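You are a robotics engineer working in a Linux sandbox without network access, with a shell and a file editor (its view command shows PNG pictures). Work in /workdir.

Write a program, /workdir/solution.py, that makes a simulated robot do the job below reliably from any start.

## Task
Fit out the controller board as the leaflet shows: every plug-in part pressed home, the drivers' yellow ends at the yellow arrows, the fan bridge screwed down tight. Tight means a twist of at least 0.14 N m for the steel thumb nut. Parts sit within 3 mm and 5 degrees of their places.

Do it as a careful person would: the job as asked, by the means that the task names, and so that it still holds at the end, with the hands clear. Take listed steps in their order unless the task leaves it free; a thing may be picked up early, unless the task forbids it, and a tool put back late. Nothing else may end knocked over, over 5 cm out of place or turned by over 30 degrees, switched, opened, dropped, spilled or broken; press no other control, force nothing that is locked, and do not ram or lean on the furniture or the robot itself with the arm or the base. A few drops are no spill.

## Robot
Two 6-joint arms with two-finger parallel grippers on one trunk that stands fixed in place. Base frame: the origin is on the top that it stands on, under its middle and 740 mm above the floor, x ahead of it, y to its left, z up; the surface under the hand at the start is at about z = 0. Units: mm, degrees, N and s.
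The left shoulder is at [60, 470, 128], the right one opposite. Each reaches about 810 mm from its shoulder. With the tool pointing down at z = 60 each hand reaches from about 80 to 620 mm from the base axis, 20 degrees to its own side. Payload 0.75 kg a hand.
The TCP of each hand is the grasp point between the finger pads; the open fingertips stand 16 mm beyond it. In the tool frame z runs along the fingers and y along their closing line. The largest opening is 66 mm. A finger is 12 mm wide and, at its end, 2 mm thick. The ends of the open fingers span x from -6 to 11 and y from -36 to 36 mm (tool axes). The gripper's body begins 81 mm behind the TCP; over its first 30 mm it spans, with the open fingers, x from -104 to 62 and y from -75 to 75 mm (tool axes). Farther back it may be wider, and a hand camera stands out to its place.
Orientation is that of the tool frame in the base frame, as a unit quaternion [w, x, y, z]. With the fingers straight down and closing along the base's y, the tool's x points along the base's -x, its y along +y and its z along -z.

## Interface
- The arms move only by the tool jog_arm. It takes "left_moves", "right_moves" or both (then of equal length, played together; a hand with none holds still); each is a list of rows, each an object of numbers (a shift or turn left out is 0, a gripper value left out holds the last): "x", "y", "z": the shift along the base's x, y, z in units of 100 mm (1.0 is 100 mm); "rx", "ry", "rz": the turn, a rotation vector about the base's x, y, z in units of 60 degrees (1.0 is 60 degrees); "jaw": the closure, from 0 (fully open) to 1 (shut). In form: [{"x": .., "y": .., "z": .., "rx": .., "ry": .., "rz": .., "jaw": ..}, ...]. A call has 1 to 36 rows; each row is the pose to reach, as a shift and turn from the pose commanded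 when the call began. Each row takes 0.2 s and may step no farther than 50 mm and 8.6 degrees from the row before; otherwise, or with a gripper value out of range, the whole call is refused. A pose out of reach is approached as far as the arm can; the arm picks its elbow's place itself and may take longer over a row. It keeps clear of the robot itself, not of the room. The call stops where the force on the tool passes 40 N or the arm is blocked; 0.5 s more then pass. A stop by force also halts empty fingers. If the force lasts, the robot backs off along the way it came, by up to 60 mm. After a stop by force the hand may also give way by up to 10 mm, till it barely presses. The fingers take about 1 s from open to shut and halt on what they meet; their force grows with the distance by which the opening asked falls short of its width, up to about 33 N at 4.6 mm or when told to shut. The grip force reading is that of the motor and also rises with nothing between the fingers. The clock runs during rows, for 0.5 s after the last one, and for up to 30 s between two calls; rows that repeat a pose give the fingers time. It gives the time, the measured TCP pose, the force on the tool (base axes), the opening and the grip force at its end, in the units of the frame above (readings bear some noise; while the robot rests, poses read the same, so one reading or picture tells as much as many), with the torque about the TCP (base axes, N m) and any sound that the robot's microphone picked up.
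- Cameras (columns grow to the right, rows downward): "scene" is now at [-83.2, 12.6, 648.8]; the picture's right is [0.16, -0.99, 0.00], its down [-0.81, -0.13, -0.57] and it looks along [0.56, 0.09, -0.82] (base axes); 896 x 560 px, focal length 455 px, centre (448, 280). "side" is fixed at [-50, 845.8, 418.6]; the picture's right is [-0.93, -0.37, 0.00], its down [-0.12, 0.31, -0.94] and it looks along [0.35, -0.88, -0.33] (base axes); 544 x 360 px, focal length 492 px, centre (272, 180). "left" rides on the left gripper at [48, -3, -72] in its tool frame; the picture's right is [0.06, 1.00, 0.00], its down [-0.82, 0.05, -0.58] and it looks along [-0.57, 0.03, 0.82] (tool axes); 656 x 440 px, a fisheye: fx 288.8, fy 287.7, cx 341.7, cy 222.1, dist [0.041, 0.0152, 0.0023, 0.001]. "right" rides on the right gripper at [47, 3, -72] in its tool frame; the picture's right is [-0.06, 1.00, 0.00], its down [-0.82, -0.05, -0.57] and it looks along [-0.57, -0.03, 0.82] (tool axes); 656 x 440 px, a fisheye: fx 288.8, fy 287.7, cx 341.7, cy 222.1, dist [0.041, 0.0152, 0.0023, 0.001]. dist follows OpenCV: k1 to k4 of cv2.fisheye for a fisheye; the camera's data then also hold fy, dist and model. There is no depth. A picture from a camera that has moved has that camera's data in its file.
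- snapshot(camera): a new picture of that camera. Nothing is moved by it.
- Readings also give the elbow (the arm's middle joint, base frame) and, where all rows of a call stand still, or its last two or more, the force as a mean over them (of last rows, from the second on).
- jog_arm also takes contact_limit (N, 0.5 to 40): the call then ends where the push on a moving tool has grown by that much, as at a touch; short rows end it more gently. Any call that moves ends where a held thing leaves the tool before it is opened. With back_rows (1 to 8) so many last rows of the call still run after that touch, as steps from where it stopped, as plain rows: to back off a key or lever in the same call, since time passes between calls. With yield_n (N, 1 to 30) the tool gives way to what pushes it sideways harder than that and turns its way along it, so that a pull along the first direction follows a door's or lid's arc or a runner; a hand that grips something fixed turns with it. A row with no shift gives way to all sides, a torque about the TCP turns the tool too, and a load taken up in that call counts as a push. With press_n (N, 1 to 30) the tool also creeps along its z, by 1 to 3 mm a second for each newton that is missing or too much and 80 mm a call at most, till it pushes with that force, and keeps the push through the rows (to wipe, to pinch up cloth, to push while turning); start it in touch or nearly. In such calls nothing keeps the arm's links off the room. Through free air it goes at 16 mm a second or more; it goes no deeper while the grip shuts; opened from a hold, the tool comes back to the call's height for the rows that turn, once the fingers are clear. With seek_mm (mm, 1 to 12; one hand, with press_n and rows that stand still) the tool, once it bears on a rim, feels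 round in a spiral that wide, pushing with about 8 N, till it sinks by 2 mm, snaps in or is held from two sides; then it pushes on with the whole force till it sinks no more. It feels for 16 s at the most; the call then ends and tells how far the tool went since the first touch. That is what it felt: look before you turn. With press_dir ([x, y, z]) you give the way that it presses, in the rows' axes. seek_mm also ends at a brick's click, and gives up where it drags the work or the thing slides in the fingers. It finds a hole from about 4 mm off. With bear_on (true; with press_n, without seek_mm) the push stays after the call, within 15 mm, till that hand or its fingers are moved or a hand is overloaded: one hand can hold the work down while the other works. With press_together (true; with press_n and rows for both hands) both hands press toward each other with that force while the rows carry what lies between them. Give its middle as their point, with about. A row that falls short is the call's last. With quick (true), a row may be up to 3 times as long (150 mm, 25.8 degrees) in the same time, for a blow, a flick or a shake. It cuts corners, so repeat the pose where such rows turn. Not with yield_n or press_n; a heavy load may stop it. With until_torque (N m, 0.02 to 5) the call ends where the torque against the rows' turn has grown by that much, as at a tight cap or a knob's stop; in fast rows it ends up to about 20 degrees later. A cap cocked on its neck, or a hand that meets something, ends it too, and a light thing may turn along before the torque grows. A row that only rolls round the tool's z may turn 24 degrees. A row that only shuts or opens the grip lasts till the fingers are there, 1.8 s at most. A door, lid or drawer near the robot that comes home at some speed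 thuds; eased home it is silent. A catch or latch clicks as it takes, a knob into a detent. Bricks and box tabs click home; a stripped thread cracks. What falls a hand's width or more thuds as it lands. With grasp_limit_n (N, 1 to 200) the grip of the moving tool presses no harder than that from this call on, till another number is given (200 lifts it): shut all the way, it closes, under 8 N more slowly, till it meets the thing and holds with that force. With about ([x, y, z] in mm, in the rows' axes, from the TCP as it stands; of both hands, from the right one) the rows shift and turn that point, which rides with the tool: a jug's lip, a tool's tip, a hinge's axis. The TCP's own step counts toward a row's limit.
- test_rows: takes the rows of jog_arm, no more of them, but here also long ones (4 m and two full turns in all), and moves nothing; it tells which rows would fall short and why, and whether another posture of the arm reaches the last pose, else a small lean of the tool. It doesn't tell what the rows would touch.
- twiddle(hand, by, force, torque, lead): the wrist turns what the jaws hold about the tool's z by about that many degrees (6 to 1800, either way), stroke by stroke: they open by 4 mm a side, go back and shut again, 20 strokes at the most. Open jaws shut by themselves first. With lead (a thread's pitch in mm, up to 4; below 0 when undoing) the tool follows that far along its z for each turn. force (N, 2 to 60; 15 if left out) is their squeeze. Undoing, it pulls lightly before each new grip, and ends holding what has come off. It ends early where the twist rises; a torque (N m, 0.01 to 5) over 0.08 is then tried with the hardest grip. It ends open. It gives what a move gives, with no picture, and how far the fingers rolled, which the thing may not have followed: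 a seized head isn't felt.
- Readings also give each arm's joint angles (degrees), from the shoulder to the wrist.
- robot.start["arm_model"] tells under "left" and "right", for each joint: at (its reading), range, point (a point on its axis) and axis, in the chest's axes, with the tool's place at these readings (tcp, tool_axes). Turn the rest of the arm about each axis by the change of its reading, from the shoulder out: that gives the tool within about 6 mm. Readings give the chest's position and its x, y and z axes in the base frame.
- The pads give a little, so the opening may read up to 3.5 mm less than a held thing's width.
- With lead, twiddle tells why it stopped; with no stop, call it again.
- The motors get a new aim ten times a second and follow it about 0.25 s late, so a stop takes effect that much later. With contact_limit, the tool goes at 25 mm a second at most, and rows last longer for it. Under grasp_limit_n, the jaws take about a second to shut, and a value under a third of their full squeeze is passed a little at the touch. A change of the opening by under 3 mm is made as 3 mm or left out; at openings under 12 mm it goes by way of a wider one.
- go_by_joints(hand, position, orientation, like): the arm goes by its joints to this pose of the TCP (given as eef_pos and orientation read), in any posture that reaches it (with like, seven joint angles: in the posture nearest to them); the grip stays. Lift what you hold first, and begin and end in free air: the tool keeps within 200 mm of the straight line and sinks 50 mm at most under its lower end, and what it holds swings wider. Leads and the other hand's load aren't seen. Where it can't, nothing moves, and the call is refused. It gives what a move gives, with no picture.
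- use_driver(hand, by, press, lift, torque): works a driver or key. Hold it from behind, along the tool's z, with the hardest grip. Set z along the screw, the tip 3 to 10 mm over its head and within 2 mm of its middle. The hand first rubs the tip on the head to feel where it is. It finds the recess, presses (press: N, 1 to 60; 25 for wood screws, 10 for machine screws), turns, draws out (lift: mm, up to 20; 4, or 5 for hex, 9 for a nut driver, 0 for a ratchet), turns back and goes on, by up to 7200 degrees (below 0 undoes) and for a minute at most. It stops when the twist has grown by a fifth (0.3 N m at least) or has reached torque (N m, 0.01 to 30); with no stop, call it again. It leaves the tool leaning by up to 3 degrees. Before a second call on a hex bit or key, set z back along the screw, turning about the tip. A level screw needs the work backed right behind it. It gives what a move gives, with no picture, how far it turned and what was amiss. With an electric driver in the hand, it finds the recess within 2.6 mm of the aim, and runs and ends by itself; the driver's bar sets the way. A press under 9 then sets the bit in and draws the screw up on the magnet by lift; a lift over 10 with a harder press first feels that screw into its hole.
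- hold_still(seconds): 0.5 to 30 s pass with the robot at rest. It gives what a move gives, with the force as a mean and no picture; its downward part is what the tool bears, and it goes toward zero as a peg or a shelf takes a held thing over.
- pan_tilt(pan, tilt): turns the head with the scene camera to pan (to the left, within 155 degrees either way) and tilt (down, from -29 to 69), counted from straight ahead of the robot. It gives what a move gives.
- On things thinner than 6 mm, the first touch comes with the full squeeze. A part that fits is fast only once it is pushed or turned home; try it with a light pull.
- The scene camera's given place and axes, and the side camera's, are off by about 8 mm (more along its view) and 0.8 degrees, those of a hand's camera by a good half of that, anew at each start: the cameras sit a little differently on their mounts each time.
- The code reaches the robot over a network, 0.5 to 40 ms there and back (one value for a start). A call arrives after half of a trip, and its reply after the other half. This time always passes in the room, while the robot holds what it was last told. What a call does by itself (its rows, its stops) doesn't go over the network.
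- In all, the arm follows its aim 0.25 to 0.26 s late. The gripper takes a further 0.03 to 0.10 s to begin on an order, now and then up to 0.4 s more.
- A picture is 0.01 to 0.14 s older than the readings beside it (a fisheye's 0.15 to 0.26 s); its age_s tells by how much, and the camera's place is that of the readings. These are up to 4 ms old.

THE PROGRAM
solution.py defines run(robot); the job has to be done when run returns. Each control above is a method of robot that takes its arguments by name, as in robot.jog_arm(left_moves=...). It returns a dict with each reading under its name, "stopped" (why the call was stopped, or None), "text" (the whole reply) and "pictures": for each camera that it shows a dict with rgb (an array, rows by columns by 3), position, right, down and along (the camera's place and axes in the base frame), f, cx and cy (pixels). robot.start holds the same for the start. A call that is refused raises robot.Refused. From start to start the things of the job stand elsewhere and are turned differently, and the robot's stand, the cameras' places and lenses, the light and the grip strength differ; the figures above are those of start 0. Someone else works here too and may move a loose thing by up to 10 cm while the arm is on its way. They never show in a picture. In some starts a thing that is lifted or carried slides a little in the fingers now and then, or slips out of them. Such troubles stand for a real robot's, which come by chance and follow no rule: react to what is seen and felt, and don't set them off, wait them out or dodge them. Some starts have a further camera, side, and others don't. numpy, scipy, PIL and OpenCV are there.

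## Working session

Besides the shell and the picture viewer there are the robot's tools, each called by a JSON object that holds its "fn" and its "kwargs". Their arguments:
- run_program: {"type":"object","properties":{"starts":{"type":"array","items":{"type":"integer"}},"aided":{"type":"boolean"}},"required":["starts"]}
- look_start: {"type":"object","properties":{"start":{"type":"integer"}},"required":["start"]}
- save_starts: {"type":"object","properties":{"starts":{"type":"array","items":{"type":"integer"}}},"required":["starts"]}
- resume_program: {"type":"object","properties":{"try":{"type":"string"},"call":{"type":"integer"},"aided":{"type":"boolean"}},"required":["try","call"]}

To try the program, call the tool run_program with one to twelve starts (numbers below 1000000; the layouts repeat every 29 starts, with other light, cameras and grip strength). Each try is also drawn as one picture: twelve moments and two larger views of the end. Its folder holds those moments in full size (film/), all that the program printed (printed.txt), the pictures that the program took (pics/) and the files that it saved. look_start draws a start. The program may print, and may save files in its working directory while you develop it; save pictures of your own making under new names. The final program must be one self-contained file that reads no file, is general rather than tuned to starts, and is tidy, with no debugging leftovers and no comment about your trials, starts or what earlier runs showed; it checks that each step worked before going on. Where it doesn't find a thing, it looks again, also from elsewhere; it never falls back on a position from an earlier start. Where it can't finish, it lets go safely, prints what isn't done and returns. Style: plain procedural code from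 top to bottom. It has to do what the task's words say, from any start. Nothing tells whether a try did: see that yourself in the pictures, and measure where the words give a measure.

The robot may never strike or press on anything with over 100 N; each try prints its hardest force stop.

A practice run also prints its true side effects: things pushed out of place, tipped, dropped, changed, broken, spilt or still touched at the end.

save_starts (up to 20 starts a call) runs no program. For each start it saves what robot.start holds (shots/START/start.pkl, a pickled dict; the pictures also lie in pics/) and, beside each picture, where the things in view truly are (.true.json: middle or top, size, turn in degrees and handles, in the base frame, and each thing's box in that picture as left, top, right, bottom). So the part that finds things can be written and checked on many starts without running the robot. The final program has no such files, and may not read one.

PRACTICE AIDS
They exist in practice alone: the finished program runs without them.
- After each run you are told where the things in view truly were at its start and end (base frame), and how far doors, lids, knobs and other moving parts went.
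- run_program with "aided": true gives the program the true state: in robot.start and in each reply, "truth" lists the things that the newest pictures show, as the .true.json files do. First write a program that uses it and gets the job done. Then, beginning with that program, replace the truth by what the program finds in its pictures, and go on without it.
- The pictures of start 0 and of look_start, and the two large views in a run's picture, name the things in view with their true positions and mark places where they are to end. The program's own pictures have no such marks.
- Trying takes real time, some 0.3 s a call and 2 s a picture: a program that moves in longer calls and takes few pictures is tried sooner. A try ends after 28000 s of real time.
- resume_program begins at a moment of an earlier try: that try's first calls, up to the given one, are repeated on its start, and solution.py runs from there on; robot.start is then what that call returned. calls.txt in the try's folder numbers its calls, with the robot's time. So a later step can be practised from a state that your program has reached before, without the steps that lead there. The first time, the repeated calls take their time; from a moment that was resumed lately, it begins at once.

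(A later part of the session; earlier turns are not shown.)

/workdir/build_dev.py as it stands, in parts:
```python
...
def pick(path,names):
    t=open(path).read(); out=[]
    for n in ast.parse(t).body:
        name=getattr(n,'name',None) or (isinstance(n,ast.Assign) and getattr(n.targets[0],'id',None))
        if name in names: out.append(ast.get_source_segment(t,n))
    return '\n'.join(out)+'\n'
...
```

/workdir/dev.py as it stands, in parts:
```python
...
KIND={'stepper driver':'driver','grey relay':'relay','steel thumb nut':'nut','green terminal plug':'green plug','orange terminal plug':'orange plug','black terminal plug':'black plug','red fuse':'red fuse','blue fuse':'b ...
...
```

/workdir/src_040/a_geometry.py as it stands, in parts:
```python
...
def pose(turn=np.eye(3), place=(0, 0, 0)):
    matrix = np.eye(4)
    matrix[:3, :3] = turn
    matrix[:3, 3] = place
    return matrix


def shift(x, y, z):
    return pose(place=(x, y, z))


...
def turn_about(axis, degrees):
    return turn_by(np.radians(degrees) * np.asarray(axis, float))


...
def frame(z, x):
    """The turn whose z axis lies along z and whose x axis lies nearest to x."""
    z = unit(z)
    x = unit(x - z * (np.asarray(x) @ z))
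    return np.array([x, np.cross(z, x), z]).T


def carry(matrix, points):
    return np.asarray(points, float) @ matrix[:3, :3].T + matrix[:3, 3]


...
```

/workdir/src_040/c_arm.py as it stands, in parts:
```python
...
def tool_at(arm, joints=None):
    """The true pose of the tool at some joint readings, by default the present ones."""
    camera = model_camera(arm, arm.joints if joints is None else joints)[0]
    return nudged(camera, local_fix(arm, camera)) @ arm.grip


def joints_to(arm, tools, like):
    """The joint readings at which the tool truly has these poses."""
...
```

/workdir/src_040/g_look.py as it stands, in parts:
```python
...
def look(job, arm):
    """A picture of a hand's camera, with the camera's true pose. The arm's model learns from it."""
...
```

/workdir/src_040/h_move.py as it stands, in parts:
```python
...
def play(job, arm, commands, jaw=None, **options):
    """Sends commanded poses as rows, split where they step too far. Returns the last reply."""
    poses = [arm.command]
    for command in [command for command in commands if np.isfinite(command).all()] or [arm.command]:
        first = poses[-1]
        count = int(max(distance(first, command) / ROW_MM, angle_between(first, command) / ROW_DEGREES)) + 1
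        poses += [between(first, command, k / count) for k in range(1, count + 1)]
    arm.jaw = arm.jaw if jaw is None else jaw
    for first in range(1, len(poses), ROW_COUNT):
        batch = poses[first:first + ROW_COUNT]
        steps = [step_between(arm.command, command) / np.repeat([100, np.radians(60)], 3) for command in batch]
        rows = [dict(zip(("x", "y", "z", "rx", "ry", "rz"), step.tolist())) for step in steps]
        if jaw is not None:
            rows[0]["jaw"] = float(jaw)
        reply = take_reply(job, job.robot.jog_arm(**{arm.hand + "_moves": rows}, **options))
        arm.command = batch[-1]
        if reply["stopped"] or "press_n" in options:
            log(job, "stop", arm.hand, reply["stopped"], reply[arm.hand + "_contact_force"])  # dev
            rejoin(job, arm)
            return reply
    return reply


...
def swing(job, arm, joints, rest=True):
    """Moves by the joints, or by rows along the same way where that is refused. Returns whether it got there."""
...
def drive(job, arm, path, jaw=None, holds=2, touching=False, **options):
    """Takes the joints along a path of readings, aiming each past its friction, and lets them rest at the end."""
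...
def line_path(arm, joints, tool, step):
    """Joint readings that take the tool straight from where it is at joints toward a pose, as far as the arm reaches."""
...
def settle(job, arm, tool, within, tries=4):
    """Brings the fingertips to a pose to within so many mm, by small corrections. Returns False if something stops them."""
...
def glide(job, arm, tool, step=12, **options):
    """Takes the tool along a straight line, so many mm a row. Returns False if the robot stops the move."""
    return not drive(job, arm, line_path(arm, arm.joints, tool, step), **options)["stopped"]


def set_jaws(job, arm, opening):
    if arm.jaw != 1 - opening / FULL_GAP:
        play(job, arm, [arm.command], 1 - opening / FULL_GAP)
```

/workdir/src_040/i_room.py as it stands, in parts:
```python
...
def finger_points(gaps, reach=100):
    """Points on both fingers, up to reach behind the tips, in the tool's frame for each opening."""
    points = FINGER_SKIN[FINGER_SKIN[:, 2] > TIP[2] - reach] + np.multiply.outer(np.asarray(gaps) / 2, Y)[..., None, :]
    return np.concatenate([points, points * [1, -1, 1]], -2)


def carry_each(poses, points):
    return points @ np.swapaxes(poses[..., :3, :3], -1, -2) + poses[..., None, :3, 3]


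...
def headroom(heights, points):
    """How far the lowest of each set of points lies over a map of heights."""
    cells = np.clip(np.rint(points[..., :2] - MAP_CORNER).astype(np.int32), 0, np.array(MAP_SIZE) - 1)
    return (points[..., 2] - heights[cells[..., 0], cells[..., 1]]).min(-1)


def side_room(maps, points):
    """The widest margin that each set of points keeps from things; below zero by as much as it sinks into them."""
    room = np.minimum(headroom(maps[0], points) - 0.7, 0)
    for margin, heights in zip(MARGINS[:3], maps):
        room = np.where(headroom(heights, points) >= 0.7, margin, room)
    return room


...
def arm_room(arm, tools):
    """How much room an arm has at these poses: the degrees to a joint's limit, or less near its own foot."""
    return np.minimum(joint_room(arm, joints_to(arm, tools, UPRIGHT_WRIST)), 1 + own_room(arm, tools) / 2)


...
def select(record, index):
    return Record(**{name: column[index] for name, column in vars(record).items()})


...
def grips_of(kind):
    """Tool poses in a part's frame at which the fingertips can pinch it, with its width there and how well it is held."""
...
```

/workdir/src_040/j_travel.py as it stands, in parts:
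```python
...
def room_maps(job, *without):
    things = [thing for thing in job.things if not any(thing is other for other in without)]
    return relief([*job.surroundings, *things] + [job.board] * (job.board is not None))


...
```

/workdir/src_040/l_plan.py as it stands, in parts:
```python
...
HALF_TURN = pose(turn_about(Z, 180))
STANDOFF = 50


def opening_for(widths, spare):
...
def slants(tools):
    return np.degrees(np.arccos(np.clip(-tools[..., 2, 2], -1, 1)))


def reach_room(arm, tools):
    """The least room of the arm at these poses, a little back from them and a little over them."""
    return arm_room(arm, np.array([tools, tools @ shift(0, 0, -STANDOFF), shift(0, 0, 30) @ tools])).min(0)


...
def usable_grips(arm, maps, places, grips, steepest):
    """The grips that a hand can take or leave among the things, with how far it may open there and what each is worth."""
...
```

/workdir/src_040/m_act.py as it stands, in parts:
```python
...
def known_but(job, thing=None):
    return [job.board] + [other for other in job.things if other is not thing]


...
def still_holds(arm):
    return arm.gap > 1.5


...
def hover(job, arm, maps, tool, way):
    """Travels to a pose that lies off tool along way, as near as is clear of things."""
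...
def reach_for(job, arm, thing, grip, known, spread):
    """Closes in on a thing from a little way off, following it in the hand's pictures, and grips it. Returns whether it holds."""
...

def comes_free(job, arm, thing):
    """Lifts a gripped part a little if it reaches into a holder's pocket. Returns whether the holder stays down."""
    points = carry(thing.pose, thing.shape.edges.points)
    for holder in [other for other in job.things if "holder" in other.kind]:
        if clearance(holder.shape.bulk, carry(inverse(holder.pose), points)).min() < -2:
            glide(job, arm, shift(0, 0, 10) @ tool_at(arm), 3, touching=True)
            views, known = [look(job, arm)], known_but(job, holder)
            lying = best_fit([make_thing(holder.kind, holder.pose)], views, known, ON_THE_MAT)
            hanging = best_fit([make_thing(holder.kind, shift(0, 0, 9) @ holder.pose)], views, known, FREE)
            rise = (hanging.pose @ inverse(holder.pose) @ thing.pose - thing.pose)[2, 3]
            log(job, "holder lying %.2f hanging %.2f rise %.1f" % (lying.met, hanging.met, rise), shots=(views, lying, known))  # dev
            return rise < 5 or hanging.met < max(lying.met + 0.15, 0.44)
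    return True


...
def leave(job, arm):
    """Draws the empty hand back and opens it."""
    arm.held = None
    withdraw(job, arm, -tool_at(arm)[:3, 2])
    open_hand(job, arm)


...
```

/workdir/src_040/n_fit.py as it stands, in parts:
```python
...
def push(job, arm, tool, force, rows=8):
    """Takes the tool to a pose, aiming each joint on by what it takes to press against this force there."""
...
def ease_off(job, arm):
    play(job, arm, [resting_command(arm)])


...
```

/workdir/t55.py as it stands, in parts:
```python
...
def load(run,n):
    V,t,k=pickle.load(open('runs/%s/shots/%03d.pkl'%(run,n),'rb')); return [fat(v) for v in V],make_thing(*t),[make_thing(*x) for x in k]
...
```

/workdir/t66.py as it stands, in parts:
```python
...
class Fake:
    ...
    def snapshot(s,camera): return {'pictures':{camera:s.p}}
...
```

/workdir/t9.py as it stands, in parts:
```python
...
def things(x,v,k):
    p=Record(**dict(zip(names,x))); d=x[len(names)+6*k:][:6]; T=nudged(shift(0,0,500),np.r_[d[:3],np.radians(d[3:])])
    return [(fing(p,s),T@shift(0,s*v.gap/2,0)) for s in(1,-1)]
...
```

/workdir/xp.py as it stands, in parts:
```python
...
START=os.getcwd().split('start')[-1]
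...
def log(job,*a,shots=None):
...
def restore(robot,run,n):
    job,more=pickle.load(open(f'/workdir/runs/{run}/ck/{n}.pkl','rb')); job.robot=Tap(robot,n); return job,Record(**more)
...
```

{"fn": "resume_program", "kwargs": {"try": "032_start63", "call": 86, "aided": true}}

```text
start 63: the program crashed; ended at 189 s after 53 calls; force stops 0; side effects: ctl relay is still touched; picture: runs/042_start63/film.png
truly, at the start (base frame, mm): fan bridge middle [460.0, 165.0, 23.0], turned -99.0 degrees; stepper driver middle [227.0, 372.0, 18.0], turned -85.0 degrees; stepper driver middle [170.0, 298.0, 14.0], turned -52.0 degrees; stepper driver middle [478.0, 347.0, 12.0], turned 15.0 degrees; stepper driver middle [309.0, 315.0, 14.0], turned 58.0 degrees; red fuse middle [182.0, -30.0, 3.0], turned 163.0 degrees; blue fuse middle [386.0, 263.0, 3.0], turned 136.0 degrees; grey relay middle [441.0, -4.0, 24.0], turned -4.0 degrees; memory stick middle [343.0, -25.0, 28.0], turned -94.0 degrees; green terminal plug middle [197.0, 98.0, 6.0], turned -35.0 degrees; orange terminal plug middle [392.0, 0.0, 12.0], turned 79.0 degrees; black terminal plug middle [447.0, 41.0, 11.0], turned 58.0 degrees; steel thumb nut middle [130.0, 197.0, 7.0], turned -54.0 degrees; steel thumb nut middle [403.0, 339.0, 7.0], turned 177.0 degrees; red scrap tray middle [295.0, 472.0, 12.0], turned -90.0 degrees; motor pinion middle [280.0, 595.0, 60.0], turned to 0.0 degrees (shut 0.0, open 360.0)
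truly, at the end (base frame, mm): fan bridge middle [460.0, 165.0, 23.0], turned -99.0 degrees; stepper driver middle [227.0, 372.0, 18.0], turned -85.0 degrees; stepper driver middle [170.0, 298.0, 14.0], turned -52.0 degrees; stepper driver middle [478.0, 347.0, 12.0], turned 15.0 degrees; stepper driver middle [309.0, 315.0, 14.0], turned 58.0 degrees; red fuse middle [182.0, -30.0, 3.0], turned 163.0 degrees; blue fuse middle [386.0, 263.0, 3.0], turned 136.0 degrees; grey relay middle [441.0, -7.0, 35.0], turned -5.0 degrees; memory stick middle [342.0, -20.0, 31.0], turned -95.0 degrees; green terminal plug middle [197.0, 98.0, 6.0], turned -35.0 degrees; orange terminal plug middle [392.0, 1.0, 17.0], turned 78.0 degrees; black terminal plug middle [441.0, 41.0, 18.0], turned 175.0 degrees; steel thumb nut middle [130.0, 197.0, 7.0], turned -54.0 degrees; steel thumb nut middle [403.0, 339.0, 7.0], turned 177.0 degrees; plug holder middle [367.0, 3.0, 12.0], turned -95.0 degrees; bridge rest middle [460.0, 165.0, 6.0], turned -99.0 degrees
truly, parts that move: motor pinion turns from 0 (shut) to 360 (open) degrees: 0 at the start, 0 to 0 on the way, 0 at the end
Traceback (most recent call last):
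  File "solution.py", line 25, in run
    glide(job,arm,turned(a,up),8,touching=True,holds=0)
    ~~~~~^^^^^^^^^^^^^^^^^^^^^^^^^^^^^^^^^^^^^^^^^^^^^^
  File "/workdir/src/h_move.py", line 146, in glide
    return not drive(job, arm, line_path(arm, arm.joints, tool, step), **options)["stopped"]
                               ~~~~~~~~~^^^^^^^^^^^^^^^^^^^^^^^^^^^^^
  File "/workdir/src/h_move.py", line 117, in line_path
    count = int(max(distance(first, tool) / step, angle_between(first, tool) / 7)) + 1
            ~~~^^^^^^^^^^^^^^^^^^^^^^^^^^^^^^^^^^^^^^^^^^^^^^^^^^^^^^^^^^^^^^^^^^^
ValueError: cannot convert float NaN to integer
```

```bash
cd /workdir && for r in $(ls -d runs/04[1-9]*); do echo "== $r"; cut -c1-200 $r/log.txt; cat $r/printed.txt | tail -5; done
```

```text
== runs/041_start26
CHECKPOINT 93 regripped
124/94/1 start [([290.0, 332.0, 19.0], -90.0, 0), ([291.0, 347.0, 6.0], -90.0, 0)] gap 13.0 F [0.9, -0.5, -0.3] [0.04, -0.01, 0.01] 
126/96/1 up 5 rock 12 [([293.0, 332.0, 24.0], -90.0, 9), ([292.0, 347.0, 11.0], -90.0, 3)] gap 13.2 F [-0.2, -0.6, -0.1] [0.0, -0.06, 0.03] 
127/98/1 up 5 rock -12 [([288.0, 331.0, 27.0], -90.0, 6), ([290.0, 346.0, 14.0], -90.0, 5)] gap 13.2 F [-0.3, 0.2, -1.1] [-0.16, 0.11, -0.03] 
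142/108/1 LIFTED [([290.0, 333.0, 33.0], -90.0, 3), ([289.0, 348.0, 20.0], -90.0, 6)] gap 13.0 F [0.3, -0.6, -1.6] [0.02, 0.13, 0.01] 
144/110/1 up 5 rock 20 [([294.0, 331.0, 26.0], -90.0, 15), ([292.0, 346.0, 12.0], -90.0, 4)] gap 13.7 F [-1.8, 1.3, 1.4] [0.01, -0.21, 0.03] 
146/112/1 up 5 rock -20 [([287.0, 331.0, 29.0], -90.0, 14), ([290.0, 346.0, 17.0], -90.0, 7)] gap 13.7 F [1.3, -0.9, 2.2] [0.08, 0.19, -0.05] 
164/122/1 LIFTED [([288.0, 334.0, 32.0], -90.0, 3), ([288.0, 349.0, 19.0], -90.0, 8)] gap 13.0 F [0.6, 0.0, -3.4] [-0.09, -0.1, 0.01] 
165/124/1 up 8 rock 20 [([293.0, 332.0, 28.0], -90.0, 15), ([291.0, 347.0, 16.0], -90.0, 6)] gap 13.9 F [-4.5, 0.9, -0.2] [-0.11, -0.34, 0.06] 
168/126/1 up 8 rock -20 [([286.0, 332.0, 31.0], -90.0, 13), ([289.0, 347.0, 19.0], -90.0, 9)] gap 13.9 F [0.0, -2.4, 1.0] [0.15, 0.23, 0.0] 
185/136/1 LIFTED [([288.0, 335.0, 31.0], -90.0, 3), ([287.0, 350.0, 18.0], -90.0, 7)] gap 13.0 F [-0.1, -0.3, -3.1] [-0.02, 0.12, 0.02] 
187/138/1 up 8 rock 28 [([295.0, 333.0, 27.0], -90.0, 19), ([292.0, 348.0, 14.0], -90.0, 5)] gap 14.6 F [-3.8, -0.8, 3.5] [-0.02, -0.11, -0.03] 
190/140/1 up 8 rock -28 [([285.0, 333.0, 32.0], -91.0, 17), ([289.0, 348.0, 19.0], -91.0, 9)] gap 14.6 F [2.0, 0.1, 1.0] [0.11, 0.19, -0.06] 
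203/145/1 stop left stopped in row 10 (left hand): the held thing left the tool; the commanded pose is now the measured one [-1.3, 0.4, 0.0] 
213/151/1 LIFTED [([290.0, 332.0, 18.0], -91.0, 3), ([291.0, 347.0, 6.0], -91.0, 0)] gap 0.0 F [1.4, -0.2, -0.1] [0.01, 0.13, 0.01] 
== runs/042_start63
CHECKPOINT 86 regripped
114/87/1 start [([441.0, -3.0, 24.0], -3.0, 0), ([366.0, 0.0, 8.0], -93.0, 0)] gap 14.4 F [-3.5, 4.6, -0.2] [-0.15, -0.08, -0.07] 
116/89/1 up 5 rock 12 [([441.0, -1.0, 25.0], -4.0, 10), ([366.0, 1.0, 9.0], -94.0, 1)] gap 14.4 F [1.6, -1.5, 0.1] [0.13, -0.05, -0.04] 
118/91/1 up 5 rock -12 [([441.0, -5.0, 26.0], -4.0, 7), ([366.0, 1.0, 9.0], -94.0, 1)] gap 14.4 F [0.1, 0.7, -0.9] [-0.02, -0.11, 0.03] 
131/101/1 LIFTED [([441.0, -1.0, 24.0], -3.0, 3), ([365.0, 4.0, 8.0], -93.0, 0)] gap 14.4 F [4.6, -7.7, -0.9] [0.09, -0.05, 0.05] 
133/103/1 up 5 rock 20 [([442.0, 2.0, 28.0], -4.0, 18), ([367.0, 2.0, 12.0], -94.0, 4)] gap 14.4 F [-2.0, 3.5, -1.2] [-0.04, -0.12, 0.02] 
135/105/1 up 5 rock -20 [([442.0, -5.0, 30.0], -4.0, 8), ([367.0, 2.0, 12.0], -94.0, 2)] gap 14.4 F [-6.2, 10.0, -3.0] [-0.1, -0.26, -0.01] 
151/115/1 LIFTED [([441.0, -1.0, 26.0], -4.0, 2), ([366.0, 5.0, 8.0], -94.0, 0)] gap 14.4 F [0.0, 0.0, -2.6] [-0.03, -0.08, -0.01] 
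153/117/1 up 8 rock 20 [([442.0, 3.0, 28.0], -5.0, 19), ([367.0, 4.0, 10.0], -94.0, 3)] gap 14.4 F [5.0, -5.9, 0.7] [0.27, 0.1, -0.06] 
155/119/1 up 8 rock -20 [([442.0, -5.0, 33.0], -4.0, 7), ([367.0, 3.0, 13.0], -94.0, 3)] gap 14.4 F [-6.2, 9.4, -2.4] [-0.15, -0.28, -0.04] 
171/129/1 LIFTED [([440.0, -1.0, 27.0], -4.0, 3), ([365.0, 6.0, 8.0], -94.0, 0)] gap 14.4 F [5.4, -6.4, -1.4] [0.06, 0.04, 0.0] 
173/131/1 up 8 rock 28 [([443.0, 4.0, 33.0], -5.0, 27), ([367.0, 4.0, 15.0], -95.0, 8)] gap 14.1 F [4.9, -4.3, 3.6] [0.26, 0.1, -0.04] 
176/133/2 up 8 rock -28 [([442.0, -6.0, 27.0], -5.0, 8), ([367.0, 4.0, 8.0], -95.0, 0)] gap 14.4 F [2.1, -3.4, 3.4] [0.14, 0.03, 0.05] 
                               ~~~~~~~~~^^^^^^^^^^^^^^^^^^^^^^^^^^^^^
  File "/workdir/src/h_move.py", line 117, in line_path
    count = int(max(distance(first, tool) / step, angle_between(first, tool) / 7)) + 1
            ~~~^^^^^^^^^^^^^^^^^^^^^^^^^^^^^^^^^^^^^^^^^^^^^^^^^^^^^^^^^^^^^^^^^^^
ValueError: cannot convert float NaN to integer
```

```bash
cd /workdir && cat > solution.py <<'EOF'
import sys; sys.path.insert(0,'/workdir')
from xp import *
def state(job,arm,holder,tag):
    job.robot.snapshot(camera=arm.hand)
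    T=[(o['centre'],o.get('yaw'),o.get('tilt')) for o in job.robot.last['truth'] if (o['name']==holder.kind or KIND.get(o['name'])==arm.held.kind) and norm(np.subtract(o['centre'],tool_at(arm)[:3,3]))<(120 if o['name']==holder.kind else 45)]
    log(job,tag,T,'gap',arm.gap,'F',job.reply[arm.hand+'_contact_force'],job.reply[arm.hand+'_torque'],'q',arm.joints.round(),'tip',carry(tool_at(arm),TIP).round(1))
def run(robot):
    n={'26':85,'63':86}[START]; job,m=restore(robot,'032_start'+START,n); arm=job.arms[m.hand]; holder=m.holder; thing=m.thing
    for a in job.arms.values(): a.bumps=[]
    if START=='26':
        set_jaws(job,arm,22); glide(job,arm,shift(0,0,25)@tool_at(arm),6); set_jaws(job,arm,26)
        tools=np.array([thing.pose@pose(turn_about(Z,a)@frame(-Z,X),(2.45,0,6)-turn_about(Z,a)@frame(-Z,X)@TIP) for a in (90,-90)])
        tool=tools[np.argmax(reach_room(arm,tools))]
        swing(job,arm,joints_to(arm,shift(0,0,25)@tool,UPRIGHT_WRIST)); look(job,arm); glide(job,arm,tool,4); settle(job,arm,tool,0.6,3); set_jaws(job,arm,0)
    first=tool_at(arm); axis=thing.pose[:3,1]
    def turned(a,up=0,pivot=carry(thing.pose,(0,0,-3))): return shift(*(pivot+up*Z))@pose(turn_about(axis,a))@shift(*-pivot)@first
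    state(job,arm,holder,'start')
    if START=='26':
        for side in (1,-1):
            pivot=carry(thing.pose,(10*side,0,0))
            for a in (12,24,34,42):
                push(job,arm,turned(a*side,0,pivot),10*Z,5); state(job,arm,holder,'tip %d'%(a*side))
                if not still_holds(arm): return
            ease_off(job,arm)
            glide(job,arm,turned(42*side,8,pivot),3,touching=True); state(job,arm,holder,'LIFTED tipped')
            glide(job,arm,turned(0,12),3,touching=True); state(job,arm,holder,'LIFTED upright')
            glide(job,arm,turned(0,2),3,touching=True); state(job,arm,holder,'down')
    else:
        for up in (12,14,16,18,20,20):
            path=[arm.joints]
            for k in range(3):
                for a in (18,-10): path+=line_path(arm,path[-1],turned(a,up),8)
            path+=line_path(arm,path[-1],turned(0,up),8)
            drive(job,arm,path[1:],touching=True); state(job,arm,holder,'LIFTED %d'%up)
EOF
```

```text
(no output)
```

{"fn": "resume_program", "kwargs": {"try": "032_start63", "call": 86, "aided": true}}

```text
start 63: the program ran to its end; ended at 154 s after 13 calls; force stops 0; side effects: ctl relay is still touched; picture: runs/043_start63/film.png
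truly, at the start (base frame, mm): fan bridge middle [460.0, 165.0, 23.0], turned -99.0 degrees; stepper driver middle [227.0, 372.0, 18.0], turned -85.0 degrees; stepper driver middle [170.0, 298.0, 14.0], turned -52.0 degrees; stepper driver middle [478.0, 347.0, 12.0], turned 15.0 degrees; stepper driver middle [309.0, 315.0, 14.0], turned 58.0 degrees; red fuse middle [182.0, -30.0, 3.0], turned 163.0 degrees; blue fuse middle [386.0, 263.0, 3.0], turned 136.0 degrees; grey relay middle [441.0, -4.0, 24.0], turned -4.0 degrees; memory stick middle [343.0, -25.0, 28.0], turned -94.0 degrees; green terminal plug middle [197.0, 98.0, 6.0], turned -35.0 degrees; orange terminal plug middle [392.0, 0.0, 12.0], turned 79.0 degrees; black terminal plug middle [447.0, 41.0, 11.0], turned 58.0 degrees; steel thumb nut middle [130.0, 197.0, 7.0], turned -54.0 degrees; steel thumb nut middle [403.0, 339.0, 7.0], turned 177.0 degrees; red scrap tray middle [295.0, 472.0, 12.0], turned -90.0 degrees; motor pinion middle [280.0, 595.0, 60.0], turned to 0.0 degrees (shut 0.0, open 360.0)
truly, at the end (base frame, mm): fan bridge middle [460.0, 165.0, 23.0], turned -99.0 degrees; stepper driver middle [227.0, 372.0, 18.0], turned -85.0 degrees; stepper driver middle [170.0, 298.0, 14.0], turned -52.0 degrees; stepper driver middle [478.0, 347.0, 12.0], turned 15.0 degrees; stepper driver middle [309.0, 315.0, 14.0], turned 58.0 degrees; red fuse middle [182.0, -30.0, 3.0], turned 163.0 degrees; blue fuse middle [386.0, 263.0, 3.0], turned 136.0 degrees; grey relay middle [441.0, -1.0, 24.0], turned -4.0 degrees; memory stick middle [342.0, -21.0, 28.0], turned -94.0 degrees; green terminal plug middle [197.0, 98.0, 6.0], turned -35.0 degrees; orange terminal plug middle [391.0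, 3.0, 12.0], turned 79.0 degrees; black terminal plug middle [446.0, 39.0, 11.0], turned 17.0 degrees; steel thumb nut middle [130.0, 197.0, 7.0], turned -54.0 degrees; steel thumb nut middle [403.0, 339.0, 7.0], turned 177.0 degrees; plug holder middle [365.0, 4.0, 8.0], turned -94.0 degrees; bridge rest middle [460.0, 165.0, 6.0], turned -99.0 degrees
truly, parts that move: motor pinion turns from 0 (shut) to 360 (open) degrees: 0 at the start, 0 to 0 on the way, 0 at the end
```

{"fn": "resume_program", "kwargs": {"try": "032_start26", "call": 85, "aided": true}}

```text
start 26: the program ran to its end; ended at 153 s after 34 calls; force stops 0; side effects: none; picture: runs/044_start26/film.png
truly, at the start (base frame, mm): fan bridge middle [454.0, 146.0, 23.0], turned -100.0 degrees; stepper driver middle [289.0, 333.0, 19.0], turned -90.0 degrees; stepper driver middle [164.0, 281.0, 12.0], turned 100.0 degrees; stepper driver middle [314.0, 412.0, 10.0], turned 94.0 degrees; stepper driver middle [435.0, 264.0, 12.0], turned -60.0 degrees; red fuse middle [89.0, 33.0, 3.0], turned 164.0 degrees; blue fuse middle [458.0, 12.0, 3.0], turned 106.0 degrees; grey relay middle [127.0, 190.0, 8.0], turned -14.0 degrees; memory stick middle [268.0, -34.0, 28.0], turned -90.0 degrees; green terminal plug middle [295.0, 40.0, 12.0], turned 53.0 degrees; orange terminal plug middle [297.0, -17.0, 12.0], turned 135.0 degrees; black terminal plug middle [464.0, -80.0, 5.0], turned -58.0 degrees; steel thumb nut middle [70.0, 320.0, 7.0], turned 148.0 degrees; steel thumb nut middle [210.0, 215.0, 9.0], turned 156.0 degrees; black thumb nut middle [280.0, 630.0, 94.0], turned -90.0 degrees; motor pinion middle [280.0, 595.0, 60.0], turned to 0.0 degrees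 (shut 0.0, open 360.0)
truly, at the end (base frame, mm): fan bridge middle [454.0, 146.0, 23.0], turned -100.0 degrees; stepper driver middle [281.0, 307.0, 23.0], turned -91.0 degrees; stepper driver middle [164.0, 281.0, 12.0], turned 100.0 degrees; stepper driver middle [301.0, 420.0, 10.0], turned 66.0 degrees; stepper driver middle [435.0, 264.0, 12.0], turned -60.0 degrees; red fuse middle [89.0, 33.0, 3.0], turned 164.0 degrees; blue fuse middle [458.0, 12.0, 3.0], turned 106.0 degrees; grey relay middle [127.0, 190.0, 8.0], turned -14.0 degrees; memory stick middle [268.0, -34.0, 28.0], turned -90.0 degrees; green terminal plug middle [295.0, 40.0, 12.0], turned 53.0 degrees; orange terminal plug middle [297.0, -17.0, 12.0], turned 135.0 degrees; black terminal plug middle [464.0, -80.0, 5.0], turned -58.0 degrees; steel thumb nut middle [70.0, 320.0, 7.0], turned 148.0 degrees; steel thumb nut middle [210.0, 215.0, 9.0], turned 156.0 degrees; driver holder middle [287.0, 322.0, 6.0], turned -91.0 degrees; red scrap tray middle [296.0, 481.0, 12.0], turned -94.0 degrees
truly, parts that move: motor pinion turns from 0 (shut) to 360 (open) degrees: 0 at the start, 0 to 0 on the way, 0 at the end
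```

```bash
cd /workdir && for r in $(ls -d runs/04[3-4]*); do echo "== $r"; cut -c1-240 $r/log.txt; cat $r/printed.txt | tail -5; done
```

```text
== runs/043_start63
114/87/1 start [([441.0, -3.0, 24.0], -3.0, 0), ([366.0, 0.0, 8.0], -93.0, 0)] gap 14.4 F [-3.5, 4.6, -0.2] [-0.15, -0.08, -0.07] q [  56.  -25.   31.  -13.   77. -125.] tip [435.9  -5.2  19.5] 
121/89/1 LIFTED 12 [([440.0, -2.0, 24.0], -3.0, 2), ([365.0, 2.0, 8.0], -93.0, 0)] gap 14.4 F [6.0, -9.1, 3.3] [0.17, -0.01, -0.02] q [  56.  -24.   29.  -13.   79. -126.] tip [434.7  -3.9  19.4] 
128/91/1 LIFTED 14 [([440.0, -1.0, 24.0], -3.0, 2), ([365.0, 4.0, 8.0], -93.0, 0)] gap 14.4 F [6.7, -10.6, -1.6] [0.11, -0.02, 0.05] q [  56.  -24.   30.  -13.   79. -126.] tip [434.5  -2.6  19.9] 
134/93/1 LIFTED 16 [([440.0, -1.0, 25.0], -3.0, 2), ([365.0, 3.0, 9.0], -93.0, 1)] gap 14.4 F [3.6, -5.5, -3.0] [0.05, -0.01, 0.04] q [  56.  -24.   29.  -13.   79. -126.] tip [433.8  -2.9  20.9] 
140/95/1 LIFTED 18 [([439.0, -2.0, 25.0], -4.0, 2), ([364.0, 3.0, 9.0], -94.0, 1)] gap 14.4 F [-2.5, 4.4, -5.0] [-0.1, -0.26, -0.03] q [  56.  -24.   28.  -12.   80. -126.] tip [433.2  -4.1  21.3] 
147/97/1 LIFTED 20 [([440.0, -2.0, 27.0], -4.0, 2), ([365.0, 3.0, 10.0], -94.0, 1)] gap 14.4 F [-2.0, 5.2, -4.7] [-0.15, -0.23, -0.03] q [  56.  -24.   28.  -12.   80. -126.] tip [433.8  -3.5  22.3] 
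154/99/1 LIFTED 20 [([441.0, -1.0, 24.0], -4.0, 2), ([365.0, 4.0, 8.0], -94.0, 0)] gap 14.4 F [8.6, -12.7, -1.0] [0.13, 0.0, 0.0] q [  56.  -24.   28.  -13.   80. -126.] tip [434.5  -2.9  20. ] 
== runs/044_start26
128/97/1 start [([289.0, 332.0, 19.0], -90.0, 0), ([290.0, 347.0, 6.0], -90.0, 0)] gap 13.0 F [1.4, -0.5, 0.5] [0.02, 0.04, -0.01] q [ 30. -81. 122.  -2.  52. 120.] tip [293.7 332.7  18.9] 
130/99/1 tip 12 [([288.0, 334.0, 19.0], -91.0, 7), ([288.0, 349.0, 6.0], -91.0, 0)] gap 13.9 F [-5.2, 1.4, 9.7] [-0.19, -0.35, -0.05] q [ 27. -74. 114.   3.  63. 113.] tip [292.5 334.1  18.5] 
132/101/1 tip 24 [([290.0, 334.0, 20.0], -90.0, 15), ([289.0, 349.0, 6.0], -91.0, 0)] gap 14.4 F [-6.4, 1.2, 13.5] [-0.26, -0.35, 0.03] q [ 23. -66. 106.   6.  75. 109.] tip [293.4 334.6  19.9] 
134/103/1 tip 34 [([293.0, 334.0, 22.0], -91.0, 32), ([289.0, 349.0, 6.0], -91.0, 0)] gap 13.2 F [-6.5, 0.8, 16.5] [-0.24, -0.15, 0.02] q [ 21. -59.  99.   8.  84. 107.] tip [295.9 335.   20.8] 
136/105/1 tip 42 [([294.0, 335.0, 23.0], -90.0, 41), ([289.0, 350.0, 6.0], -91.0, 0)] gap 13.0 F [-8.2, 0.4, 18.9] [-0.22, 0.06, -0.05] q [ 20. -54.  94.  10.  92. 105.] tip [297.1 334.9  21.6] 
139/108/1 LIFTED tipped [([296.0, 333.0, 28.0], -90.0, 42), ([290.0, 348.0, 10.0], -89.0, 3)] gap 13.0 F [-1.2, 1.0, -3.6] [-0.1, -0.14, 0.02] q [ 20. -54.  93.  11.  93. 106.] tip [298.3 333.7  27.1] 
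141/110/1 LIFTED upright [([288.0, 333.0, 32.0], -90.0, 2), ([291.0, 347.0, 16.0], -91.0, 7)] gap 13.0 F [2.4, -0.8, -2.9] [-0.02, 0.05, 0.03] q [ 30. -82. 121.  -2.  55. 120.] tip [293.5 332.9  30.4] 
143/112/1 down [([289.0, 333.0, 22.0], -90.0, 3), ([291.0, 348.0, 6.0], -90.0, 0)] gap 13.0 F [3.4, -1.3, -0.6] [0.03, 0.16, 0.03] q [ 30. -81. 121.  -2.  53. 120.] tip [294.3 333.8  21.1] 
146/114/1 tip -12 [([287.0, 334.0, 22.0], -90.0, 8), ([291.0, 348.0, 6.0], -90.0, 0)] gap 13.2 F [4.9, 1.6, 18.4] [-0.05, 0.14, 0.08] q [ 35. -87. 129. -12.  42. 133.] tip [293.3 334.3  21.9] 
148/116/1 tip -24 [([285.0, 334.0, 23.0], -89.0, 20), ([291.0, 348.0, 6.0], -90.0, 0)] gap 13.0 F [5.0, 1.5, 18.9] [0.0, 0.07, 0.07] q [ 43. -92. 137. -32.  34. 158.] tip [291.6 334.3  22.7] 
152/117/1 stop left stopped in row 22 (left hand): the held thing left the tool; the commanded pose is now the measured one [1.2, -0.6, 1.1] 
153/119/1 tip -34 [([281.0, 307.0, 23.0], -91.0, 16), ([287.0, 322.0, 6.0], -91.0, 0)] gap 0.0 F [0.9, 1.0, -1.9] [-0.12, -0.01, -0.06] q [ 47. -92. 139. -43.  33.   5.] tip [288.4 342.3  21.2] 
```

```bash
cd /workdir && sed -n 40,62p src/c_arm.py && sed -n 118,146p src/c_arm.py && grep -n "def best_fit" -A8 src/k_find.py && grep -n "ON_THE_MAT =\|FREE =" src/*.py
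python3 - <<'EOF'
import re
p='/workdir/src/l_plan.py'; t=open(p).read()
t+='''

def tipping_axis(kind):
    """The axis in a part's frame that is square to the plane of its pins."""
    return X if "fuse" in kind else Y


def tipped(thing, angle):
    """The pose of a part when it is tipped over one of its lower edges, in the plane of its pins."""
    axis = tipping_axis(thing.kind)
    way = np.sign(angle) * np.cross(axis, Z)
    edge = way * np.max(thing.shape.corners @ way)
    return thing.pose @ shift(*edge) @ pose(turn_about(axis, angle)) @ shift(*-edge)


def widest_tips(arm, maps, thing, picks, side):
    """How far a hand can tip a part to one side with each of these grips."""
    tools = np.array([tipped(thing, side * angle) @ picks.tools for angle in TIPPING_ANGLES])
    fine = (arm_room(arm, np.array([tools, shift(0, 0, 10) @ tools])).min(0) > 3) \\
        & (headroom(maps[2], carry_each(tools, BODY_SKIN)) > 4) \\
        & (side_room(maps, carry_each(tools, finger_points(picks.widths))) > -2.5)
    fine[1:] &= np.abs(np.diff(joints_to(arm, tools, UPRIGHT_WRIST), axis=0)).max(2) < 16
    return side * TIPPING_ANGLES[np.cumprod(fine[1:], 0).sum(0)]


def prising_plan(job, thing):
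    """The grip with which a part that is stuck in a holder can be tipped farthest to both sides, or None."""
    maps, grips, plans = room_maps(job, thing), grips_of(thing.kind), []
    in_plane = np.abs(grips.tools[:, :3, 1] @ np.cross(tipping_axis(thing.kind), Z)) > 0.9
    grips = select(grips, in_plane & (slants(grips.tools) < 46) & (grips.holds > 0.8))
    for arm in job.arms.values():
        picks = usable_grips(arm, maps, thing.pose, grips, 55)
        if len(picks.worths):
            picks = select(picks, np.arange(min(len(picks.worths), 120)))
            tips = np.array([widest_tips(arm, maps, thing, picks, side) for side in (1, -1)]).T
            worths = picks.worths + np.abs(tips).sum(1) / 40
            plans.append(Record(worth=worths.max(), arm=arm, pick=select(picks, worths.argmax()), aside=False,
                                tips=tips[worths.argmax()]))
    return max(plans, key=lambda plan: plan.worth, default=None)
'''
t=t.replace("STANDOFF = 50\n","STANDOFF = 50\nTIPPING_ANGLES = np.arange(0, 49, 4)\n")
open(p,'w').write(t)
EOF
cat > t90.py <<'EOF'
from xp import *
for st,n in ((26,85),(63,86)):
    job,more=pickle.load(open(f'/workdir/runs/032_start{st}/ck/{n}.pkl','rb')); m=Record(**more)
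    for a in job.arms.values(): a.bumps=[]
    t0=time.time(); plan=prising_plan(job,m.thing)
    print(st,time.time()-t0,plan.arm.hand,plan.worth,plan.tips,'slant',slants(plan.pick.at),'hold',plan.pick.holds,'margin',plan.pick.margins,'tip',carry(plan.pick.tools,TIP),'q',joints_to(plan.arm,plan.pick.at,UPRIGHT_WRIST), any(t is m.thing for t in job.things))
EOF
timeout 100 python3 t90.py
```

```text
    arm.grip = inverse(arm.mount)
    return arm


def chain(arm, joints):
    """The tool's pose at these joint angles, with each joint's place and axis."""
    turn, point, points, axes = np.eye(3), arm.shoulder, [], []
    for axis, angle, link in zip(JOINT_AXES, joints, arm.links):
        points.append(point)
        axes.append(turn @ axis)
        turn = turn @ turn_about(axis, angle)
        point = point + link * turn[:, 0]
    return pose(turn @ TOOL_TURN, point), np.array(points), np.array(axes)


def joints_for(arm, tools, like):
    """The joint angles for tool poses, in the posture nearest to like; nan where it is too far."""
    _, upper, fore, _, _, hand = arm.links
    x, y, z = np.moveaxis(tools[..., :3, 3] - hand * tools[..., :3, 2] - arm.shoulder, -1, 0)
    bend = (x * x + y * y + z * z - upper ** 2 - fore ** 2) / (2 * upper * fore)
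    waist, elbow = np.arctan2(y, x), np.arccos(np.where(np.abs(bend) <= 1, bend, np.nan))
    lift = -np.arctan2(z, np.hypot(x, y)) - np.arctan2(fore * np.sin(elbow), upper + fore * bend)
    across = np.stack([-np.sin(waist), np.cos(waist), 0 * waist], -1)
    if arm.fix is None:
        return np.zeros(6)
    return arm.fix.step * np.exp(-(distance(camera, arm.fix.camera) / 150) ** 2
                                 - (angle_between(camera, arm.fix.camera) / 45) ** 2)


def tool_at(arm, joints=None):
    """The true pose of the tool at some joint readings, by default the present ones."""
    camera = model_camera(arm, arm.joints if joints is None else joints)[0]
    return nudged(camera, local_fix(arm, camera)) @ arm.grip


def joints_to(arm, tools, like):
    """The joint readings at which the tool truly has these poses."""
    cameras = tools @ inverse(arm.grip)
    if cameras.ndim == 2:
        cameras = nudged(cameras, -local_fix(arm, cameras))
    joints = joints_for(arm, inverse(true_foot(arm)) @ cameras @ inverse(true_mount(arm)), like)
    return joints - joint_errors(arm, joints)


def joint_room(arm, joints):
    """How many degrees are left to the nearest joint limit or to a straight elbow or wrist; below zero out of reach."""
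    room = np.minimum(joints - arm.limits[:, 0] - [0, 0, 27, 0, 0, 0], arm.limits[:, 1] - joints).min(-1)
    return np.nan_to_num(np.minimum(room, np.abs(joints[..., 4]) - 14), nan=-99)


def fingers_at(tool, gap):
    return [Record(kind="finger", shape=FINGERS[side], pose=tool @ shift(0, side * gap / 2, 0)) for side in (1, -1)]
62:def best_fit(things, views, known, prior):
63-    """Of some guesses at a large thing, the one whose edges fit the views best."""
64-    for thing in things:
65-        near = sorted(views, key=lambda view: -view_worth(view, thing.pose[:3, 3]))[:5]
66-        thing.met = refine(thing, near, known, (6, 4, 3, 2, 1.5, 1.2), prior)
67-    return max(things, key=lambda thing: thing.met)
68-
69-
70-def view_worth(view, point):
src/k_find.py:7:ON_THE_MAT = np.diag(np.array([8, 8, 0.3, 0.002, 0.002, 0.1]) ** -2)
src/k_find.py:8:FREE = np.diag(np.array([8, 8, 5, 0.08, 0.08, 0.1]) ** -2)
26 2.402871608734131 left 3.6989681150984737 [ 48 -48] slant 0.676741255791426 hold 1.0 margin 3.02 tip [2.45 0.   6.74] q [ 31.18 -80.97 121.3   -1.54  51.71 -58.97] True
63 1.6905651092529297 left 2.766385315650385 [ 36 -28] slant 44.87100773848771 hold 1.0 margin 3.02 tip [ 0.   -3.57 12.4 ] q [ 63.61 -34.91  59.01 -51.34  53.49  87.39] True
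```

```bash
cd /workdir && python3 - <<'EOF'
p='/workdir/src/m_act.py'; t=open(p).read()
new='''def sweep(job, arm, tools):
    """Takes the tool through some poses in one go, in touch with things. Returns whether it still holds its part then."""
    path = [arm.joints]
    for tool in tools:
        path += line_path(arm, path[-1], tool, 5)
    return not drive(job, arm, path[1:], touching=True)["stopped"] and still_holds(arm)


def prise(job, arm, thing, tips):
    """Levers a gripped part up by tipping it to either side as it bears on its holder, then wiggles it under a light pull."""
    grip = inverse(thing.pose) @ tool_at(arm)
    for tip in tips:
        for angle in np.linspace(0, tip, 6)[1:]:
            if push(job, arm, tipped(thing, angle) @ grip, 8 * Z, 4)["stopped"] or not still_holds(arm):
                return
        state(job, arm, "tipped %d" % tip)  # dev
        ease_off(job, arm)
        if not sweep(job, arm, [shift(0, 0, 6) @ tipped(thing, share * tip) @ grip for share in (1, 0.75, 0.5, 0.25, 0)]):
            return
        state(job, arm, "back")  # dev
    wiggles = [thing.pose @ pose(turn_about(tipping_axis(thing.kind), angle)) for angle in np.clip(tips, -20, 20)]
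    for _ in range(2):
        sweep(job, arm, shift(0, 0, 12) @ np.array(3 * wiggles + [thing.pose]) @ grip)
        state(job, arm, "wiggled")  # dev


def comes_free('''
t=t.replace("def comes_free(",new,1)
open(p,'w').write(t)
EOF
cat >> xp.py <<'EOF'
def state(job,arm,tag):
    if not job.robot.truth: return
    job.robot.snapshot(camera=arm.hand)
    T=[(o['centre'],o.get('yaw'),o.get('tilt')) for o in job.robot.last['truth'] if ('holder' in o['name'] or KIND.get(o['name'])==arm.held.kind) and norm(np.subtract(o['centre'],carry(tool_at(arm),TIP)))<(120 if 'holder' in o['name'] else 35)]
    log(job,tag,T,'gap',arm.gap,'F',job.reply[arm.hand+'_contact_force'],'q',arm.joints.round(),'tip',carry(tool_at(arm),TIP).round(1))
dev.state=state
EOF
cat > solution.py <<'EOF'
import sys; sys.path.insert(0,'/workdir')
from xp import *
def run(robot):
    n={'26':85,'63':86}[START]; job,m=restore(robot,'032_start'+START,n); arm=job.arms[m.hand]; holder=m.holder; thing=m.thing
    for a in job.arms.values(): a.bumps=[]
    job.robot.snapshot(camera='left')
    set_jaws(job,arm,23); leave(job,arm)
    plan=prising_plan(job,thing); arm=plan.arm; log(job,'plan',arm.hand,plan.tips)
    tool=thing.pose@plan.pick.tools
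    assert hover(job,arm,room_maps(job),tool,-tool[:3,2])
    assert reach_for(job,arm,thing,plan.pick,known_but(job,thing),(0.6,0.015))
    first=tool_at(arm); state(job,arm,'gripped')
    for k in range(2):
        prise(job,arm,thing,plan.tips)
        if not still_holds(arm): return
        glide(job,arm,shift(0,0,16)@first,3,touching=True); state(job,arm,'LIFTED')
        T=[o for o in job.robot.last['truth'] if o['name']==holder.kind]
        if T and T[0]['centre'][2]<holder.pose[2,3]+8.5 and not T[0].get('tilt'): log(job,'FREE'); return
        glide(job,arm,shift(0,0,3)@first,3,touching=True); state(job,arm,'down')
EOF
```

```text
(no output)
```

{"fn": "resume_program", "kwargs": {"try": "032_start63", "call": 86, "aided": true}}

```text
start 63: the program ran to its end; ended at 238 s after 76 calls; force stops 0; side effects: ctl relay is still touched; picture: runs/045_start63/film.png
truly, at the start (base frame, mm): fan bridge middle [460.0, 165.0, 23.0], turned -99.0 degrees; stepper driver middle [227.0, 372.0, 18.0], turned -85.0 degrees; stepper driver middle [170.0, 298.0, 14.0], turned -52.0 degrees; stepper driver middle [478.0, 347.0, 12.0], turned 15.0 degrees; stepper driver middle [309.0, 315.0, 14.0], turned 58.0 degrees; red fuse middle [182.0, -30.0, 3.0], turned 163.0 degrees; blue fuse middle [386.0, 263.0, 3.0], turned 136.0 degrees; grey relay middle [441.0, -4.0, 24.0], turned -4.0 degrees; memory stick middle [343.0, -25.0, 28.0], turned -94.0 degrees; green terminal plug middle [197.0, 98.0, 6.0], turned -35.0 degrees; orange terminal plug middle [392.0, 0.0, 12.0], turned 79.0 degrees; black terminal plug middle [447.0, 41.0, 11.0], turned 58.0 degrees; steel thumb nut middle [130.0, 197.0, 7.0], turned -54.0 degrees; steel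 thumb nut middle [403.0, 339.0, 7.0], turned 177.0 degrees; red scrap tray middle [295.0, 472.0, 12.0], turned -90.0 degrees; motor pinion middle [280.0, 595.0, 60.0], turned to 0.0 degrees (shut 0.0, open 360.0)
truly, at the end (base frame, mm): fan bridge middle [460.0, 165.0, 23.0], turned -99.0 degrees; stepper driver middle [227.0, 372.0, 18.0], turned -85.0 degrees; stepper driver middle [170.0, 298.0, 14.0], turned -52.0 degrees; stepper driver middle [478.0, 347.0, 12.0], turned 15.0 degrees; stepper driver middle [309.0, 315.0, 14.0], turned 58.0 degrees; red fuse middle [182.0, -30.0, 3.0], turned 163.0 degrees; blue fuse middle [386.0, 263.0, 3.0], turned 136.0 degrees; grey relay middle [442.0, -2.0, 27.0], turned -3.0 degrees; memory stick middle [344.0, -23.0, 28.0], turned -94.0 degrees; green terminal plug middle [197.0, 98.0, 6.0], turned -35.0 degrees; orange terminal plug middle [393.0, 0.0, 12.0], turned 71.0 degrees; black terminal plug middle [447.0, 44.0, 11.0], turned 66.0 degrees; steel thumb nut middle [130.0, 197.0, 7.0], turned -54.0 degrees; steel thumb nut middle [403.0, 339.0, 7.0], turned 177.0 degrees; plug holder middle [367.0, 2.0, 8.0], turned -93.0 degrees; bridge rest middle [460.0, 165.0, 6.0], turned -99.0 degrees
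truly, parts that move: motor pinion turns from 0 (shut) to 360 (open) degrees: 0 at the start, 0 to 0 on the way, 0 at the end
```

{"fn": "resume_program", "kwargs": {"try": "032_start26", "call": 85, "aided": true}}

```text
start 26: the program ran to its end; ended at 230 s after 72 calls; force stops 0; side effects: ctl driver is still touched; picture: runs/046_start26/film.png
truly, at the start (base frame, mm): fan bridge middle [454.0, 146.0, 23.0], turned -100.0 degrees; stepper driver middle [289.0, 333.0, 19.0], turned -90.0 degrees; stepper driver middle [164.0, 281.0, 12.0], turned 100.0 degrees; stepper driver middle [314.0, 412.0, 10.0], turned 94.0 degrees; stepper driver middle [435.0, 264.0, 12.0], turned -60.0 degrees; red fuse middle [89.0, 33.0, 3.0], turned 164.0 degrees; blue fuse middle [458.0, 12.0, 3.0], turned 106.0 degrees; grey relay middle [127.0, 190.0, 8.0], turned -14.0 degrees; memory stick middle [268.0, -34.0, 28.0], turned -90.0 degrees; green terminal plug middle [295.0, 40.0, 12.0], turned 53.0 degrees; orange terminal plug middle [297.0, -17.0, 12.0], turned 135.0 degrees; black terminal plug middle [464.0, -80.0, 5.0], turned -58.0 degrees; steel thumb nut middle [70.0, 320.0, 7.0], turned 148.0 degrees; steel thumb nut middle [210.0, 215.0, 9.0], turned 156.0 degrees; black thumb nut middle [280.0, 630.0, 94.0], turned -90.0 degrees; motor pinion middle [280.0, 595.0, 60.0], turned to 0.0 degrees (shut 0.0, open 360.0)
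truly, at the end (base frame, mm): fan bridge middle [454.0, 146.0, 23.0], turned -100.0 degrees; stepper driver middle [288.0, 335.0, 24.0], turned -90.0 degrees; stepper driver middle [164.0, 281.0, 12.0], turned 100.0 degrees; stepper driver middle [314.0, 412.0, 10.0], turned 94.0 degrees; stepper driver middle [435.0, 264.0, 12.0], turned -60.0 degrees; red fuse middle [89.0, 33.0, 3.0], turned 164.0 degrees; blue fuse middle [458.0, 12.0, 3.0], turned 106.0 degrees; grey relay middle [127.0, 190.0, 8.0], turned -14.0 degrees; memory stick middle [268.0, -34.0, 28.0], turned -90.0 degrees; green terminal plug middle [295.0, 40.0, 12.0], turned 53.0 degrees; orange terminal plug middle [297.0, -17.0, 12.0], turned 135.0 degrees; black terminal plug middle [464.0, -80.0, 5.0], turned -58.0 degrees; steel thumb nut middle [70.0, 320.0, 7.0], turned 148.0 degrees; steel thumb nut middle [210.0, 215.0, 9.0], turned 156.0 degrees; driver holder middle [292.0, 350.0, 10.0], turned -90.0 degrees; red scrap tray middle [295.0, 472.0, 12.0], turned -90.0 degrees
truly, parts that move: motor pinion turns from 0 (shut) to 360 (open) degrees: 0 at the start, 0 to 0 on the way, 0 at the end
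```

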